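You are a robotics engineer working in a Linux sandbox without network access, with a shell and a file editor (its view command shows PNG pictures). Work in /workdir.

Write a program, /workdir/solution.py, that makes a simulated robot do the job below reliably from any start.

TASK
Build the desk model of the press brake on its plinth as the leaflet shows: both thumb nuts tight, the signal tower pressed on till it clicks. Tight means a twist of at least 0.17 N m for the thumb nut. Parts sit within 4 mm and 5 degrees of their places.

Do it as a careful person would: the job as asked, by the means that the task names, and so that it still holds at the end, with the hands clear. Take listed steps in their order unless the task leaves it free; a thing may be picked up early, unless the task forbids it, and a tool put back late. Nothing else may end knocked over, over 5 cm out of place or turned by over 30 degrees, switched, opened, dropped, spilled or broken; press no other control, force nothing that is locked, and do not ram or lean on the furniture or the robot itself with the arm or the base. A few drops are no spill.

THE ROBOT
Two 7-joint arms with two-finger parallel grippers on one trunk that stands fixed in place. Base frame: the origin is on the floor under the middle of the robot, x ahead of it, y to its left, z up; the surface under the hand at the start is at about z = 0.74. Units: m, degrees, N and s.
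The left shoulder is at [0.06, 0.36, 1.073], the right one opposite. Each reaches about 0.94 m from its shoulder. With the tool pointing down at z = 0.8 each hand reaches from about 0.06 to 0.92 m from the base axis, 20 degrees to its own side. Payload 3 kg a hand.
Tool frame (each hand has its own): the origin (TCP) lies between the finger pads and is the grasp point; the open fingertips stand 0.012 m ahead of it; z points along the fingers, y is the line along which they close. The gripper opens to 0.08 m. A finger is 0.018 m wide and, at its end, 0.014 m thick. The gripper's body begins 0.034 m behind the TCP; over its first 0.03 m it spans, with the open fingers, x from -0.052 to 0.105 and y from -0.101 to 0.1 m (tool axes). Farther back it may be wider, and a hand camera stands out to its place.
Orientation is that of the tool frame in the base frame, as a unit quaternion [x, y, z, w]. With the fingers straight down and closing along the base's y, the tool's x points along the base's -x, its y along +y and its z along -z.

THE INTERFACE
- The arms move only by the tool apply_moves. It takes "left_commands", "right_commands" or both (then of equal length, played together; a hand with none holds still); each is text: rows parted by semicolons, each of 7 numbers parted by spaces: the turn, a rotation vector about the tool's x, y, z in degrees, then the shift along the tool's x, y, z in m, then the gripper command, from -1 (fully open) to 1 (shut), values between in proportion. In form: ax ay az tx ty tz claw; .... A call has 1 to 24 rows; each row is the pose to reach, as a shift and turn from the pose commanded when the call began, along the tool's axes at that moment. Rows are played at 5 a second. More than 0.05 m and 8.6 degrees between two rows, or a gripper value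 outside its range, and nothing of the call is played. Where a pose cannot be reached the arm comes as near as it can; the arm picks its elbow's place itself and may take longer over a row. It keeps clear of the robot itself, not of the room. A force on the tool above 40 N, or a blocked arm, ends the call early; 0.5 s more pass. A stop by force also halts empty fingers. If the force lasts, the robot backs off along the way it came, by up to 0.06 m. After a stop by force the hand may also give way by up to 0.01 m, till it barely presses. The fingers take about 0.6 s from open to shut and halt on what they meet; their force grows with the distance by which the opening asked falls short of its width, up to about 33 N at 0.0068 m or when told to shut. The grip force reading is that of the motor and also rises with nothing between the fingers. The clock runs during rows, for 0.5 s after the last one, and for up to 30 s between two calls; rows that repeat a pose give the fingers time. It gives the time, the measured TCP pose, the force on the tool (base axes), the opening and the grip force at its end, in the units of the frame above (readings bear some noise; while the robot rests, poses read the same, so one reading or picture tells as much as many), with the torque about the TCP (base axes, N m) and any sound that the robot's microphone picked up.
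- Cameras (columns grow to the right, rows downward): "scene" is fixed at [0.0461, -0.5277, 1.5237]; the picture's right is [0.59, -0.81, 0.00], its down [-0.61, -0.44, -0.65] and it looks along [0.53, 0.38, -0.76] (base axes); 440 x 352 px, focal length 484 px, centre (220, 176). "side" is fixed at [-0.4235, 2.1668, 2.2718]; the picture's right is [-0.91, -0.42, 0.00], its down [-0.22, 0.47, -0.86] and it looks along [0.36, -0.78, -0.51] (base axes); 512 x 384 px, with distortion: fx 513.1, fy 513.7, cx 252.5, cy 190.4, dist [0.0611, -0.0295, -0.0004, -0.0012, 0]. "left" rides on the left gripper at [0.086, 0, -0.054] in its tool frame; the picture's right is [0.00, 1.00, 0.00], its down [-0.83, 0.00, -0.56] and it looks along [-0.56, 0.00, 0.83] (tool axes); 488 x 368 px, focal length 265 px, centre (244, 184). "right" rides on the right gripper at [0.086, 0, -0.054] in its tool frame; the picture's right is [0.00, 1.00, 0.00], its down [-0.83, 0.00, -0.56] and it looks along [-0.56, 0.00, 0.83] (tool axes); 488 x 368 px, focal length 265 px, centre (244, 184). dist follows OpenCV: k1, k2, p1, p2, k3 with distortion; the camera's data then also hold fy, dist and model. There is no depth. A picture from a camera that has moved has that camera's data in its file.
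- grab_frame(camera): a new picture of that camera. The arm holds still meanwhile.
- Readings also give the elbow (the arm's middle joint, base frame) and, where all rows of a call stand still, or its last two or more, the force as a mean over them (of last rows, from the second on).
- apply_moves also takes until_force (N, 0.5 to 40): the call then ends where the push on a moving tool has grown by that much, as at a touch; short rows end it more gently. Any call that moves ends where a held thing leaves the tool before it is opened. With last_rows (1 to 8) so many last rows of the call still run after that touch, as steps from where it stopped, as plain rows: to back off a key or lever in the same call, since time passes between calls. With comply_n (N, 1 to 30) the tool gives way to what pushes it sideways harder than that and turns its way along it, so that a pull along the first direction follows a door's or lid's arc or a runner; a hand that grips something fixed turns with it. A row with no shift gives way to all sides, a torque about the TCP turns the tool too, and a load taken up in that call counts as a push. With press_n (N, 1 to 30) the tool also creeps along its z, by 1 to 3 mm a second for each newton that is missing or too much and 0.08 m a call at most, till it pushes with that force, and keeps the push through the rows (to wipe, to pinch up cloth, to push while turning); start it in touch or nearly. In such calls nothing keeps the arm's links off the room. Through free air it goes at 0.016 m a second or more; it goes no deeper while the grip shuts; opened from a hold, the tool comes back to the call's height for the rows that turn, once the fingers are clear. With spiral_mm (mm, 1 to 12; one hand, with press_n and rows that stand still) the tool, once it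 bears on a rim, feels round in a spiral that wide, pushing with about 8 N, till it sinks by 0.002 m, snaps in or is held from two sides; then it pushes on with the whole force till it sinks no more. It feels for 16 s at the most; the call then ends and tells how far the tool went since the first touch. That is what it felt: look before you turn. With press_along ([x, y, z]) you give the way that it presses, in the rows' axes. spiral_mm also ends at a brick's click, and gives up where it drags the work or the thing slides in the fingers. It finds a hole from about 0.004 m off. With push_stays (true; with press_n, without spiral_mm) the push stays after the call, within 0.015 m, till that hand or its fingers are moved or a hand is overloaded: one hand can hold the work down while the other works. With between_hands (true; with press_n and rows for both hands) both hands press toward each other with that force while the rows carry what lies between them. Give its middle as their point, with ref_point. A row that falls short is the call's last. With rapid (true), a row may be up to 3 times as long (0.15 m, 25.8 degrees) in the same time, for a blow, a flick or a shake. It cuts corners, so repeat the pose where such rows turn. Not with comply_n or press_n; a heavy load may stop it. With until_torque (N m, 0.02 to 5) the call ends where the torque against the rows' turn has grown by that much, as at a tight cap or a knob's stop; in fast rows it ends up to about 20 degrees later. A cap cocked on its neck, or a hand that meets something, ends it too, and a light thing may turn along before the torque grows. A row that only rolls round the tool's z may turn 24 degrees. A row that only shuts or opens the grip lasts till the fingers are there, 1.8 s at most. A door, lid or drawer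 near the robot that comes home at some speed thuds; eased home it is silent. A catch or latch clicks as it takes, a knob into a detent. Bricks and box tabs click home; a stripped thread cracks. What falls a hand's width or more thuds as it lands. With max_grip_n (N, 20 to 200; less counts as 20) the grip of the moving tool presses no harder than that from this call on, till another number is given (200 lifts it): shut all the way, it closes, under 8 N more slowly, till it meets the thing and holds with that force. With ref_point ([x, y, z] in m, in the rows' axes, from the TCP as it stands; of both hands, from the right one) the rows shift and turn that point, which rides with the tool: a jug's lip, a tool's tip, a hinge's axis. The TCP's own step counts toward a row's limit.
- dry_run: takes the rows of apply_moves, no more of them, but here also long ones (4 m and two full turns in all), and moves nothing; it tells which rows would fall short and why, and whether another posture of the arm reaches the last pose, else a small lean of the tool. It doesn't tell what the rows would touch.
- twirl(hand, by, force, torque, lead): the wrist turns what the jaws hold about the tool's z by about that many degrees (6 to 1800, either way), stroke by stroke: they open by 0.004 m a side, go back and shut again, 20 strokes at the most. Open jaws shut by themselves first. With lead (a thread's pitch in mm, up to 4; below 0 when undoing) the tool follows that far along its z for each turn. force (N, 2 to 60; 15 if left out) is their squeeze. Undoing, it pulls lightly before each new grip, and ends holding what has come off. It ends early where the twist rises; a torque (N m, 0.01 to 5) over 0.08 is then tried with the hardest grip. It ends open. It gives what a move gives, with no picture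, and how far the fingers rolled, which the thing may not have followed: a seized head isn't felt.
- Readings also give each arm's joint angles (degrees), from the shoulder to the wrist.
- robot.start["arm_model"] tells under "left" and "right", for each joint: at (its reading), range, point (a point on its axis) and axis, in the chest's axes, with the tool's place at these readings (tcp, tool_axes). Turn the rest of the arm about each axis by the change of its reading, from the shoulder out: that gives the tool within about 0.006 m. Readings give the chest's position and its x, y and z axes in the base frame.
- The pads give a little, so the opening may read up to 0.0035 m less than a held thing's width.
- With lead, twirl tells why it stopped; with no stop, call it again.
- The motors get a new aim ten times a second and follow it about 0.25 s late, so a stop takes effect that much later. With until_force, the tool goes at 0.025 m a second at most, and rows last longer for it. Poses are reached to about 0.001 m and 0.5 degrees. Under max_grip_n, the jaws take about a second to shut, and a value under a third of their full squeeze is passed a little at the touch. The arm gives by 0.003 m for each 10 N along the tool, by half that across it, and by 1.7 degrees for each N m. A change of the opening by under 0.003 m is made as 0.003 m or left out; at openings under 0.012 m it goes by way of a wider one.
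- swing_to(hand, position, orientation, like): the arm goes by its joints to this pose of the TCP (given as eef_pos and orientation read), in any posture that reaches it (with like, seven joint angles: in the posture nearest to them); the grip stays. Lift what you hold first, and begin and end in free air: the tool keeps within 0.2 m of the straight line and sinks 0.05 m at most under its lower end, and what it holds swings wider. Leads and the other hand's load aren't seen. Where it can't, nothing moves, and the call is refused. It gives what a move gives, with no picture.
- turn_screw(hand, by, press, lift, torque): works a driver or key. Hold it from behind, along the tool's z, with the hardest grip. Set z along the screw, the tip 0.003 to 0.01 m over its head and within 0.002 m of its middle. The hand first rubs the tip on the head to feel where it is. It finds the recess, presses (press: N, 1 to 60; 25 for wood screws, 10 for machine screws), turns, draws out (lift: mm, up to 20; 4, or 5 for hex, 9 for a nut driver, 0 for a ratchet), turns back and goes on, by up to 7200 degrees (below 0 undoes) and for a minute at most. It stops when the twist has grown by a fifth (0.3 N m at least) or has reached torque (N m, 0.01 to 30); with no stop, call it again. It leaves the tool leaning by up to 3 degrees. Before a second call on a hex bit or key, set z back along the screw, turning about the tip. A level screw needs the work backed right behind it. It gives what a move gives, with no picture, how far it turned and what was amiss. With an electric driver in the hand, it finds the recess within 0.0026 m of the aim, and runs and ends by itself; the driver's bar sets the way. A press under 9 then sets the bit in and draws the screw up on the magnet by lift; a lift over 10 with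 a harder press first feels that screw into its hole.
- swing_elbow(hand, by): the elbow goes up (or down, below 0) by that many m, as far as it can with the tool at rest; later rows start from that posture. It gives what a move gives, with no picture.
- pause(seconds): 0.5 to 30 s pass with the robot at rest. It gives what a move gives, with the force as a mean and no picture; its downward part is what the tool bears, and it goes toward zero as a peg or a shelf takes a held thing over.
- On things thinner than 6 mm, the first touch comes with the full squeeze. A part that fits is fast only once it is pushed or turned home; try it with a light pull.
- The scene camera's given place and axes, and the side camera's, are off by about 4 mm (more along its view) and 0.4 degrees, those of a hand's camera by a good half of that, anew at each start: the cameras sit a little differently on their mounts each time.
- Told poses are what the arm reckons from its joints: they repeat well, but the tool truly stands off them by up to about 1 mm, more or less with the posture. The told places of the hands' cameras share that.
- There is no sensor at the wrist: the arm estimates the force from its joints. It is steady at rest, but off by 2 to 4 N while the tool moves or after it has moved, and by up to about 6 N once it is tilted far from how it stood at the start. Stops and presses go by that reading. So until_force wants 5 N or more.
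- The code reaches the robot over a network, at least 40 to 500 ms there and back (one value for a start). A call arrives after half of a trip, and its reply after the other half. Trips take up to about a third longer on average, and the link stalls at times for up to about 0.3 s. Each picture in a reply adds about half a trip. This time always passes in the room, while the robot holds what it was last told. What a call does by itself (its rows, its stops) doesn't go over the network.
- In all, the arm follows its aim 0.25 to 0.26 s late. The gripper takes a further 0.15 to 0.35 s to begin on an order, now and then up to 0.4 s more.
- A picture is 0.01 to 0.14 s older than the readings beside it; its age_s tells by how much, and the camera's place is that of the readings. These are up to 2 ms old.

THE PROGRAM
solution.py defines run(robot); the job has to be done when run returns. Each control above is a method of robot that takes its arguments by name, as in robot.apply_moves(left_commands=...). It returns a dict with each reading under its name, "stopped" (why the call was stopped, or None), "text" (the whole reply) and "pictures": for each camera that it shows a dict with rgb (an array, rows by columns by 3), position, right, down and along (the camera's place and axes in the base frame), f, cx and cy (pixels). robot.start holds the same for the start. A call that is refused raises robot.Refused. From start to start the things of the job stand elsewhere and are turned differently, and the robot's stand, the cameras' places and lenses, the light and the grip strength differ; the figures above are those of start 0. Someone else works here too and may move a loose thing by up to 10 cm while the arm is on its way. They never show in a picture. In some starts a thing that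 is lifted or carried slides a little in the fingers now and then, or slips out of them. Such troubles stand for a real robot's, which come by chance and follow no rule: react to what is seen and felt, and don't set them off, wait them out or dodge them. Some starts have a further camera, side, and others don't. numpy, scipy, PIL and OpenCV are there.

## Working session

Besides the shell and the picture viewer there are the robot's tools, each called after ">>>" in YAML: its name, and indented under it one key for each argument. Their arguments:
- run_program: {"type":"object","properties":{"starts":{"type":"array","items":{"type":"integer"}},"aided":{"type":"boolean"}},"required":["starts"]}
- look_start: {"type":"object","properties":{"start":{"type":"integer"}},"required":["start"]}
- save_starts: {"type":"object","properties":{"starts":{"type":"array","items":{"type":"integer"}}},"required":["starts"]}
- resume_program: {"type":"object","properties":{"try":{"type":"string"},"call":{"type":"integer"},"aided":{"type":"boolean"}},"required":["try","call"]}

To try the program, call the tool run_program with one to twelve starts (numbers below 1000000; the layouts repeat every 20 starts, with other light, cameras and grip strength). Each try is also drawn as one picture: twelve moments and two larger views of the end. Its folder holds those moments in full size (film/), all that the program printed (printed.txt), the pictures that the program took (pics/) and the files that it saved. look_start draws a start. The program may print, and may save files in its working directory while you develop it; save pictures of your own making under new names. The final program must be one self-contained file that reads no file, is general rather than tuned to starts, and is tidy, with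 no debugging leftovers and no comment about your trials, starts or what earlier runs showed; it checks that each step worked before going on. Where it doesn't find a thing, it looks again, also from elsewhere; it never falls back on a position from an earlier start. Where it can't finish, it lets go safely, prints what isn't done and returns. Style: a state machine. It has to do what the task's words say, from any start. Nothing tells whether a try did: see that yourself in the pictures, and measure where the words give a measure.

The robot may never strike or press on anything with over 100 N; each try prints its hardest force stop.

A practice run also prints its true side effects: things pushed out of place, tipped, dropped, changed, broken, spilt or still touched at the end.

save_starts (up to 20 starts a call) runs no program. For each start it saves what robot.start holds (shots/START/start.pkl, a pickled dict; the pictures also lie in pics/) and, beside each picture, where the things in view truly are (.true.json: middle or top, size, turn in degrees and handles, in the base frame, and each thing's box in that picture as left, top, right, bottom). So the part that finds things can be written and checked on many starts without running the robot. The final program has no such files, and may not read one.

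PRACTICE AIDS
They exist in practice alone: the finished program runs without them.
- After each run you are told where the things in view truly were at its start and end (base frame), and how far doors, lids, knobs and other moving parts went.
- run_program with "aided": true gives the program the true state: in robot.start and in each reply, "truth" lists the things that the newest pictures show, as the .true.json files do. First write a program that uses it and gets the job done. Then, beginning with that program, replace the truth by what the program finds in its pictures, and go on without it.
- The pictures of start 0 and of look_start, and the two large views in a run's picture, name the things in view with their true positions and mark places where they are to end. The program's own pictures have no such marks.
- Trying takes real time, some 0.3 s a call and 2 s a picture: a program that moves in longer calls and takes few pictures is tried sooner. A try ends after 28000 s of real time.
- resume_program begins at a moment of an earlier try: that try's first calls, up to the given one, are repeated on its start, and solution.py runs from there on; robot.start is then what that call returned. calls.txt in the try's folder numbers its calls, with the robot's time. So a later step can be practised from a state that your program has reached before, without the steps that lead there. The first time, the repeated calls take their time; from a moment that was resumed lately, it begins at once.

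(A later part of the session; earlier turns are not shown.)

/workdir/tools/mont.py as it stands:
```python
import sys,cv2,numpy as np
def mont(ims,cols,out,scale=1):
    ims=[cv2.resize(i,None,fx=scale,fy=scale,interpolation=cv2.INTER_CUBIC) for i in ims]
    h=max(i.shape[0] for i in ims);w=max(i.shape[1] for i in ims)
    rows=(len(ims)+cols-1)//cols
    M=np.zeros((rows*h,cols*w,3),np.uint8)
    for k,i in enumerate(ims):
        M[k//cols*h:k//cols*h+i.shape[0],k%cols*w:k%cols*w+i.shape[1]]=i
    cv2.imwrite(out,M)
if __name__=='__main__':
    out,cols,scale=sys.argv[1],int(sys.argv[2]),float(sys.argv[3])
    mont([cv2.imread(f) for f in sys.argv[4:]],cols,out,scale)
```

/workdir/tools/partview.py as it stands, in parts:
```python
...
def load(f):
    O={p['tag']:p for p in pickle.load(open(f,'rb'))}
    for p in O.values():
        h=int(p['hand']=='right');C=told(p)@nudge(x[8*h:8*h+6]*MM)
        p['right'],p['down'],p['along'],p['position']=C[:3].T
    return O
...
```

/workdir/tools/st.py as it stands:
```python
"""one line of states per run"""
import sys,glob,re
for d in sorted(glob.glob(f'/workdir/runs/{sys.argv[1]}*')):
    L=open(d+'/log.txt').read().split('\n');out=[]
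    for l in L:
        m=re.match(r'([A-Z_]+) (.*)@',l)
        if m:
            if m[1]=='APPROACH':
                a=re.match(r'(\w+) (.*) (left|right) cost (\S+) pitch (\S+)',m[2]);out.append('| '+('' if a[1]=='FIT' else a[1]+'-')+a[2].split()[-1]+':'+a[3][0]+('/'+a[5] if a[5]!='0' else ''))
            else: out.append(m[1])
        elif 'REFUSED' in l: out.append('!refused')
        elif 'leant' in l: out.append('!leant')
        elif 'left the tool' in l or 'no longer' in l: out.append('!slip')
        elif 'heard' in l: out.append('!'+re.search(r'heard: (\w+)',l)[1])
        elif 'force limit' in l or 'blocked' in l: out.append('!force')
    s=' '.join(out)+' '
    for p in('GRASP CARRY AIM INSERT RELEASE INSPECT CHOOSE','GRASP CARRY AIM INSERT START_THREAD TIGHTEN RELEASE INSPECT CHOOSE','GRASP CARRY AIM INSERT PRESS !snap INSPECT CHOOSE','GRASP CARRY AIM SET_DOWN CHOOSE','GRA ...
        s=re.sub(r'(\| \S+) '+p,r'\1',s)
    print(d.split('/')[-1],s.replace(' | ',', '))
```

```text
AttributeError: Can't get local object '_choose.<locals>.<lambda>'

start 171: the program crashed; ended at 149 s after 59 calls; force stops 0; side effects: none; picture: runs/020_start171/film.png
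truly, at the start (base frame, m): model plinth middle [0.597, 0.01, 0.749], turned -90.0 degrees; model bed middle [0.599, 0.301, 0.772], turned -116.0 degrees; model die middle [0.493, 0.063, 0.748], turned 91.0 degrees; model back gauge middle [0.548, 0.326, 0.774], turned -116.0 degrees; side frame middle [0.626, -0.186, 0.815], turned -97.0 degrees; side frame middle [0.619, -0.236, 0.815], turned -97.0 degrees; tie bar middle [0.644, 0.28, 0.762], turned -116.0 degrees; model ram middle [0.688, 0.258, 0.775], turned -116.0 degrees; drive housing middle [0.414, -0.101, 0.76], turned -154.0 degrees; drive housing middle [0.711, -0.052, 0.76], turned 66.0 degrees; top cover middle [0.442, -0.326, 0.754], turned -128.0 degrees; fence post middle [0.585, -0.32, 0.796], turned -97.0 degrees; fence post middle [0.649, -0.329, 0.796], turned -97.0 degrees; fence panel middle [0.622, -0.283, 0.781], turned -97.0 degrees; thumb nut middle [0.422, 0.019, 0.747], turned 77.0 degrees; thumb nut middle [0.387, -0.22, 0.747], turned 117.0 degrees
truly, at the end (base frame, m): model plinth middle [0.597, 0.01, 0.749], turned -90.0 degrees; model bed middle [0.599, 0.301, 0.772], turned -116.0 degrees; model die middle [0.493, 0.063, 0.748], turned 91.0 degrees; model back gauge middle [0.548, 0.326, 0.774], turned -116.0 degrees; side frame middle [0.626, -0.186, 0.815], turned -97.0 degrees; side frame middle [0.619, -0.236, 0.815], turned -97.0 degrees; tie bar middle [0.644, 0.28, 0.762], turned -116.0 degrees; model ram middle [0.688, 0.258, 0.775], turned -116.0 degrees; drive housing middle [0.414, -0.101, 0.76], turned -154.0 degrees; drive housing middle [0.711, -0.052, 0.76], turned 66.0 degrees; top cover middle [0.442, -0.326, 0.754], turned -128.0 degrees; fence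 post middle [0.585, -0.32, 0.796], turned -97.0 degrees; fence post middle [0.649, -0.329, 0.796], turned -97.0 degrees; fence panel middle [0.622, -0.283, 0.781], turned -97.0 degrees; thumb nut middle [0.422, 0.019, 0.747], turned 77.0 degrees; thumb nut middle [0.387, -0.22, 0.747], turned 117.0 degrees
Traceback (most recent call last):
  File "solution.py", line 1868, in run
    job.run(state)
    ~~~~~~~^^^^^^^
  File "solution.py", line 1416, in run
    state = getattr(self, state.name.lower())()
  File "solution.py", line 1856, in g
    return f(s)
  File "solution.py", line 1560, in approach
    views = [arm.look()]
             ~~~~~~~~^^
  File "solution.py", line 886, in look
    picture = self.robot.grab_frame(camera=self.side)["pictures"][self.side]
              ~~~~~~~~~~~~~~~~~~~~~^^^^^^^^^^^^^^^^^^
  File "solution.py", line 1816, in call
    with open('views.pkl', 'ab') as f: _pk.dump(dict(pic=r['pictures'][k['camera']], side=k['camera'], job=_dumps(_D.job), truth=_D.truth, state=_D.state, n=_D.views), f)
                                                                                                           ~~~~~~^^^^^^^^
  File "solution.py", line 1805, in _dumps
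    b = _io.BytesIO(); _P(b).dump(o); return b.getvalue()
                       ~~~~~~~~~~^^^
AttributeError: Can't get local object '_choose.<locals>.<lambda>'

start 173: the program crashed; ended at 131 s after 58 calls; force stops 0; side effects: none; picture: runs/020_start173/film.png
truly, at the start (base frame, m): model plinth middle [0.579, -0.05, 0.749], turned -66.0 degrees; model bed middle [0.578, 0.212, 0.772], turned -91.0 degrees; model die middle [0.396, -0.034, 0.748], turned -54.0 degrees; model back gauge middle [0.522, 0.213, 0.774], turned -91.0 degrees; side frame middle [0.628, -0.248, 0.815], turned -91.0 degrees; side frame middle [0.627, -0.298, 0.815], turned -91.0 degrees; tie bar middle [0.628, 0.212, 0.762], turned -91.0 degrees; model ram middle [0.678, 0.211, 0.775], turned -91.0 degrees; drive housing middle [0.462, 0.121, 0.76], turned -69.0 degrees; drive housing middle [0.718, -0.077, 0.76], turned -83.0 degrees; top cover middle [0.474, -0.281, 0.754], turned 166.0 degrees; fence post middle [0.602, -0.386, 0.796], turned -91.0 degrees; fence post middle [0.666, -0.387, 0.796], turned -91.0 degrees; fence panel middle [0.635, -0.345, 0.781], turned -91.0 degrees; thumb nut middle [0.709, -0.011, 0.747], turned 92.0 degrees; thumb nut middle [0.493, -0.384, 0.747], turned 61.0 degrees
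truly, at the end (base frame, m): model plinth middle [0.579, -0.05, 0.749], turned -66.0 degrees; model bed middle [0.578, 0.212, 0.772], turned -91.0 degrees; model die middle [0.396, -0.034, 0.748], turned -54.0 degrees; model back gauge middle [0.522, 0.213, 0.774], turned -91.0 degrees; side frame middle [0.628, -0.248, 0.815], turned -91.0 degrees; side frame middle [0.627, -0.298, 0.815], turned -91.0 degrees; tie bar middle [0.628, 0.212, 0.762], turned -91.0 degrees; model ram middle [0.678, 0.211, 0.775], turned -91.0 degrees; drive housing middle [0.462, 0.121, 0.76], turned -69.0 degrees; drive housing middle [0.718, -0.077, 0.76], turned -83.0 degrees; top cover middle [0.474, -0.281, 0.754], turned 166.0 degrees; fence post middle [0.602, -0.386, 0.796], turned -91.0 degrees; fence post middle [0.666, -0.387, 0.796], turned -91.0 degrees; fence panel middle [0.635, -0.345, 0.781], turned -91.0 degrees; thumb nut middle [0.709, -0.011, 0.747], turned 92.0 degrees; thumb nut middle [0.493, -0.384, 0.747], turned 61.0 degrees
Traceback (most recent call last):
  File "solution.py", line 1868, in run
    job.run(state)
    ~~~~~~~^^^^^^^
  File "solution.py", line 1416, in run
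    state = getattr(self, state.name.lower())()
  File "solution.py", line 1856, in g
    return f(s)
  File "solution.py", line 1560, in approach
    views = [arm.look()]
             ~~~~~~~~^^
  File "solution.py", line 886, in look
    picture = self.robot.grab_frame(camera=self.side)["pictures"][self.side]
              ~~~~~~~~~~~~~~~~~~~~~^^^^^^^^^^^^^^^^^^
  File "solution.py", line 1816, in call
    with open('views.pkl', 'ab') as f: _pk.dump(dict(pic=r['pictures'][k['camera']], side=k['camera'], job=_dumps(_D.job), truth=_D.truth, state=_D.state, n=_D.views), f)
                                                                                                           ~~~~~~^^^^^^^^
  File "solution.py", line 1805, in _dumps
    b = _io.BytesIO(); _P(b).dump(o); return b.getvalue()
                       ~~~~~~~~~~^^^
AttributeError: Can't get local object '_choose.<locals>.<lambda>'

start 176: the program crashed; ended at 136 s after 60 calls; force stops 0; side effects: none; picture: runs/020_start176/film.png
truly, at the start (base frame, m): model plinth middle [0.684, -0.029, 0.749], turned 141.0 degrees; model bed middle [0.542, 0.215, 0.772], turned -96.0 degrees; model die middle [0.461, -0.112, 0.748], turned -143.0 degrees; model back gauge middle [0.485, 0.221, 0.774], turned -96.0 degrees; side frame middle [0.684, -0.227, 0.815], turned -91.0 degrees; side frame middle [0.683, -0.277, 0.815], turned -91.0 degrees; tie bar middle [0.591, 0.21, 0.762], turned -96.0 degrees; model ram middle [0.641, 0.205, 0.775], turned -96.0 degrees; drive housing middle [0.437, 0.081, 0.76], turned 119.0 degrees; drive housing middle [0.517, 0.048, 0.76], turned 27.0 degrees; top cover middle [0.523, -0.263, 0.754], turned -119.0 degrees; fence post middle [0.657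, -0.365, 0.796], turned -91.0 degrees; fence post middle [0.721, -0.366, 0.796], turned -91.0 degrees; fence panel middle [0.69, -0.324, 0.781], turned -91.0 degrees; thumb nut middle [0.437, -0.027, 0.747], turned 177.0 degrees; thumb nut middle [0.454, 0.029, 0.747], turned -37.0 degrees
truly, at the end (base frame, m): model plinth middle [0.684, -0.029, 0.749], turned 141.0 degrees; model bed middle [0.542, 0.215, 0.772], turned -96.0 degrees; model die middle [0.461, -0.112, 0.748], turned -143.0 degrees; model back gauge middle [0.485, 0.221, 0.774], turned -96.0 degrees; side frame middle [0.684, -0.227, 0.815], turned -91.0 degrees; side frame middle [0.683, -0.277, 0.815], turned -91.0 degrees; tie bar middle [0.591, 0.21, 0.762], turned -96.0 degrees; model ram middle [0.641, 0.205, 0.775], turned -96.0 degrees; drive housing middle [0.437, 0.081, 0.76], turned 119.0 degrees; drive housing middle [0.517, 0.048, 0.76], turned 27.0 degrees; top cover middle [0.523, -0.263, 0.754], turned -119.0 degrees; fence post middle [0.657, -0.365, 0.796], turned -91.0 degrees; fence post middle [0.721, -0.366, 0.796], turned -91.0 degrees; fence panel middle [0.69, -0.324, 0.781], turned -91.0 degrees; thumb nut middle [0.437, -0.027, 0.747], turned 177.0 degrees; thumb nut middle [0.454, 0.029, 0.747], turned -37.0 degrees
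Traceback (most recent call last):
  File "solution.py", line 1868, in run
    job.run(state)
    ~~~~~~~^^^^^^^
  File "solution.py", line 1416, in run
    state = getattr(self, state.name.lower())()
  File "solution.py", line 1856, in g
    return f(s)
  File "solution.py", line 1560, in approach
    views = [arm.look()]
             ~~~~~~~~^^
  File "solution.py", line 886, in look
    picture = self.robot.grab_frame(camera=self.side)["pictures"][self.side]
              ~~~~~~~~~~~~~~~~~~~~~^^^^^^^^^^^^^^^^^^
  File "solution.py", line 1816, in call
    with open('views.pkl', 'ab') as f: _pk.dump(dict(pic=r['pictures'][k['camera']], side=k['camera'], job=_dumps(_D.job), truth=_D.truth, state=_D.state, n=_D.views), f)
                                                                                                           ~~~~~~^^^^^^^^
  File "solution.py", line 1805, in _dumps
    b = _io.BytesIO(); _P(b).dump(o); return b.getvalue()
                       ~~~~~~~~~~^^^
AttributeError: Can't get local object '_choose.<locals>.<lambda>'

start 177: the program crashed; ended at 137 s after 61 calls; force stops 0; side effects: none; picture: runs/020_start177/film.png
truly, at the start (base frame, m): model plinth middle [0.678, 0.089, 0.749], turned 87.0 degrees; model bed middle [0.684, 0.323, 0.772], turned -91.0 degrees; model die middle [0.527, 0.388, 0.748], turned -1.0 degrees; model back gauge middle [0.627, 0.324, 0.774], turned -91.0 degrees; side frame middle [0.762, -0.164, 0.815], turned -81.0 degrees; side frame middle [0.77, -0.214, 0.815], turned -81.0 degrees; tie bar middle [0.734, 0.322, 0.762], turned -91.0 degrees; model ram middle [0.783, 0.321, 0.775], turned -91.0 degrees; drive housing middle [0.795, 0.07, 0.76], turned -136.0 degrees;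 drive housing middle [0.803, -0.072, 0.76], turned 113.0 degrees; top cover middle [0.545, -0.228, 0.754], turned -126.0 degrees; fence post middle [0.762, -0.305, 0.796], turned -81.0 degrees; fence post middle [0.825, -0.294, 0.796], turned -81.0 degrees; fence panel middle [0.787, -0.258, 0.781], turned -81.0 degrees; thumb nut middle [0.53, -0.09, 0.747], turned 56.0 degrees; thumb nut middle [0.543, 0.029, 0.747], turned 102.0 degrees
truly, at the end (base frame, m): model plinth middle [0.678, 0.089, 0.749], turned 87.0 degrees; model bed middle [0.684, 0.323, 0.772], turned -91.0 degrees; model die middle [0.527, 0.388, 0.748], turned -1.0 degrees; model back gauge middle [0.627, 0.324, 0.774], turned -91.0 degrees; side frame middle [0.762, -0.164, 0.815], turned -81.0 degrees; side frame middle [0.77, -0.214, 0.815], turned -81.0 degrees; tie bar middle [0.734, 0.322, 0.762], turned -91.0 degrees; model ram middle [0.783, 0.321, 0.775], turned -91.0 degrees; drive housing middle [0.795, 0.07, 0.76], turned -136.0 degrees; drive housing middle [0.803, -0.072, 0.76], turned 113.0 degrees; top cover middle [0.545, -0.228, 0.754], turned -126.0 degrees; fence post middle [0.762, -0.305, 0.796], turned -81.0 degrees; fence post middle [0.825, -0.294, 0.796], turned -81.0 degrees; fence panel middle [0.787, -0.258, 0.781], turned -81.0 degrees; thumb nut middle [0.53, -0.09, 0.747], turned 56.0 degrees; thumb nut middle [0.543, 0.029, 0.747], turned 102.0 degrees
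Traceback (most recent call last):
  File "solution.py", line 1868, in run
    job.run(state)
    ~~~~~~~^^^^^^^
  File "solution.py", line 1416, in run
    state = getattr(self, state.name.lower())()
  File "solution.py", line 1856, in g
    return f(s)
  File "solution.py", line 1560, in approach
    views = [arm.look()]
             ~~~~~~~~^^
  File "solution.py", line 886, in look
    picture = self.robot.grab_frame(camera=self.side)["pictures"][self.side]
              ~~~~~~~~~~~~~~~~~~~~~^^^^^^^^^^^^^^^^^^
  File "solution.py", line 1816, in call
    with open('views.pkl', 'ab') as f: _pk.dump(dict(pic=r['pictures'][k['camera']], side=k['camera'], job=_dumps(_D.job), truth=_D.truth, state=_D.state, n=_D.views), f)
                                                                                                           ~~~~~~^^^^^^^^
  File "solution.py", line 1805, in _dumps
    b = _io.BytesIO(); _P(b).dump(o); return b.getvalue()
                       ~~~~~~~~~~^^^
AttributeError: Can't get local object '_choose.<locals>.<lambda>'

start 179: the program crashed; ended at 146 s after 60 calls; force stops 0; side effects: none; picture: runs/020_start179/film.png
truly, at the start (base frame, m): model plinth middle [0.658, -0.05, 0.749], turned -7.0 degrees; model bed middle [0.603, 0.194, 0.772], turned -91.0 degrees; model die middle [0.399, 0.23, 0.748], turned 113.0 degrees; model back gauge middle [0.546, 0.195, 0.774], turned -91.0 degrees; side frame middle [0.698, -0.292, 0.815], turned -100.0 degrees; side frame middle [0.69, -0.341, 0.815], turned -100.0 degrees; tie bar middle [0.653, 0.193, 0.762], turned -91.0 degrees; model ram middle [0.703, 0.192, 0.775], turned -91.0 degrees; drive housing middle [0.616, -0.191, 0.76], turned -12.0 degrees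; drive housing middle [0.389, 0.057, 0.76], turned -113.0 degrees; top cover middle [0.499, -0.387, 0.754], turned -174.0 degrees; fence post middle [0.652, -0.424, 0.796], turned -100.0 degrees; fence post middle [0.715, -0.435, 0.796], turned -100.0 degrees; fence panel middle [0.69, -0.388, 0.781], turned -100.0 degrees; thumb nut middle [0.441, -0.088, 0.747], turned -75.0 degrees; thumb nut middle [0.563, -0.259, 0.747], turned 129.0 degrees
truly, at the end (base frame, m): model plinth middle [0.658, -0.05, 0.749], turned -7.0 degrees; model bed middle [0.603, 0.194, 0.772], turned -91.0 degrees; model die middle [0.399, 0.23, 0.748], turned 113.0 degrees; model back gauge middle [0.546, 0.195, 0.774], turned -91.0 degrees; side frame middle [0.698, -0.292, 0.815], turned -100.0 degrees; side frame middle [0.69, -0.341, 0.815], turned -100.0 degrees; tie bar middle [0.653, 0.193, 0.762], turned -91.0 degrees; model ram middle [0.703, 0.192, 0.775], turned -91.0 degrees; drive housing middle [0.616, -0.191, 0.76], turned -12.0 degrees; drive housing middle [0.389, 0.057, 0.76], turned -113.0 degrees; top cover middle [0.499, -0.387, 0.754], turned -174.0 degrees; fence post middle [0.652, -0.424, 0.796], turned -100.0 degrees; fence post middle [0.715, -0.435, 0.796], turned -100.0 degrees; fence panel middle [0.69, -0.388, 0.781], turned -100.0 degrees; thumb nut middle [0.441, -0.088, 0.747], turned -75.0 degrees; thumb nut middle [0.563, -0.259, 0.747], turned 129.0 degrees
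Traceback (most recent call last):
  File "solution.py", line 1868, in run
    job.run(state)
    ~~~~~~~^^^^^^^
  File "solution.py", line 1416, in run
    state = getattr(self, state.name.lower())()
  File "solution.py", line 1856, in g
    return f(s)
  File "solution.py", line 1560, in approach
    views = [arm.look()]
             ~~~~~~~~^^
  File "solution.py", line 886, in look
    picture = self.robot.grab_frame(camera=self.side)["pictures"][self.side]
              ~~~~~~~~~~~~~~~~~~~~~^^^^^^^^^^^^^^^^^^
  File "solution.py", line 1816, in call
    with open('views.pkl', 'ab') as f: _pk.dump(dict(pic=r['pictures'][k['camera']], side=k['camera'], job=_dumps(_D.job), truth=_D.truth, state=_D.state, n=_D.views), f)
                                                                                                           ~~~~~~^^^^^^^^
  File "solution.py", line 1805, in _dumps
    b = _io.BytesIO(); _P(b).dump(o); return b.getvalue()
                       ~~~~~~~~~~^^^
AttributeError: Can't get local object '_choose.<locals>.<lambda>'
```

```bash
cd /workdir && sed -i "s/m=re.match(r'(\[A-Z_\]+) (.\*)@',l)/m=re.match(r'([A-Z_]+) (.*)@',l)/" tools/st.py && python tools/st.py 020
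```

```text
020_start160 SURVEY CHOOSE, gauge:l 
020_start161 SURVEY CHOOSE, gauge:l 
020_start162 SURVEY CHOOSE, gauge:l 
020_start164 SURVEY CHOOSE, frame:r 
020_start166 SURVEY CHOOSE, frame:r 
020_start169 SURVEY CHOOSE, frame:r 
020_start170 SURVEY CHOOSE, gauge:l 
020_start171 SURVEY CHOOSE, gauge:l 
020_start173 SURVEY CHOOSE, gauge:l 
020_start176 SURVEY CHOOSE, frame:r 
020_start177 SURVEY CHOOSE, frame:r 
020_start179 SURVEY CHOOSE, gauge:l 
```

```bash
cd /workdir && cat tools/realplan.py | head -30; cat tools/data.py | head -50; python - <<'E'
import pickle
s=pickle.load(open('shots/3/start.pkl','rb'));print(s.keys());print({k:(v if k!='rgb' else v.shape) for k,v in s['pictures']['left'].items()})
E
```

```text
import sys;sys.path[:0]=['/workdir/tools']
from vw import *
from plantest import sim
def real(run):
    j=ck(run);B=j.bench
    fresh=Bench()
    for a,b in zip(B.parts,fresh.parts): a.seat=b.seat;a.fastened=False
    return B
def run_of(s): return sorted(glob.glob(f'runs/*_start{s}'))[-1][5:]
if __name__=='__main__':
    for s in sys.argv[1:]: sim(real(run_of(s)),int(s))
import sys,pickle,types,glob
sys.path[:0]=['/workdir/tools']
from mont import mont
_src=''.join(open(f).read()+'\n\n' for f in sorted(glob.glob('/workdir/src/*.py')))
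open('/tmp/all_src.py','w').write(_src)
exec(compile(_src,'/tmp/all_src.py','exec'))
np.set_printoptions(precision=2,suppress=True,linewidth=170)
class FakeArm:
    def __init__(s,side): s.side=side;s.bias=np.zeros(3);s.mount=np.eye(4);s.woods=[]
    def read(s,n): return s.opening
    pose=property(lambda s:pose(s.bias)@s.told)
FAR=FakeArm('x');FAR.told=shift(0,0,-3);FAR.opening=.08
def views_of(f):
    arms={k:FakeArm(k) for k in('left','right')};V=[]
    for p in pickle.load(open(f,'rb')):
        a=arms[p['side']];a.told=p['tool'];a.opening=p['opening'];v=View(p,a,FAR);v.tag=p['tag'];v.truth=p['truth'];v.rgb=p['rgb'];V.append(v)
    return V,arms
NAMES={'model plinth':PLINTH,'model bed':BED,'model die':DIE,'model back gauge':GAUGE,'side frame':FRAME,'tie bar':TIE_BAR,'model ram':RAM,'drive housing':HOUSING,'top cover':COVER,'fence post':POST,'fence panel':PANEL,'thumb nut':NUT}
def true_things(T):
    out=[]
    for t in T:
        k=NAMES[t['name']];th=Thing(k);th.pose=pose(t['centre'])@turn('z',t['yaw']+90*(k in(FRAME,PANEL)))@pose(-k.middle);out.append(th)
    return out
def draw(v,things,world=None,scale=3,crop=True,col=(0,255,0),pad=25):
    world=world or things
    im=(255*np.clip(v.rgb/np.percentile(v.rgb,99.5),0,1)**.7).astype(np.uint8)
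    im=np.ascontiguousarray(cv2.resize(im,None,fx=scale,fy=scale,interpolation=cv2.INTER_CUBIC)[...,::-1]);U=[]
    for t in things:
        eye=apply(inverse(t.pose),v.camera[:3,3]);d=np.linalg.norm(eye-t.kind.middle)
        P=apply(t.pose,np.vstack([p.edges(eye,d/v.focal*2.5)[0] for p in t.kind.prisms]));P=P[v.shows(P,world)]
        uv=(v.project(P)+.5)*scale-.5;U.append(uv)
        for u,w in np.round(uv).astype(int): im[w,u]=col;im[w-1,u]=col
    U=np.vstack(U)
    if crop and len(U):
        a=np.maximum(U.min(0)-pad,0).astype(int);b=(U.max(0)+pad).astype(int);im=im[a[1]:b[1],a[0]:b[0]]
    return im
dict_keys(['stopped', 'text', 'clock', 'left_eef_pos', 'left_orientation', 'left_force', 'left_moment', 'left_opening', 'left_grip_force', 'left_joint angles', 'left_elbow', 'right_eef_pos', 'right_orientation', 'right_force', 'right_moment', 'right_opening', 'right_grip_force', 'right_joint angles', 'right_elbow', 'chest position', 'chest axes', 'pictures', 'arm_model'])
{'position': array([0.4333, 0.2378, 1.1268]), 'right': array([-2.e-04,  1.e+00, -6.e-04]), 'down': array([8.274e-01, 5.000e-04, 5.615e-01]), 'along': array([ 5.615e-01, -4.000e-04, -8.274e-01]), 'f': 264.9, 'cx': 244.0, 'cy': 184.0, 'age_s': 0.049, 'rgb': (368, 488, 3)}
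```

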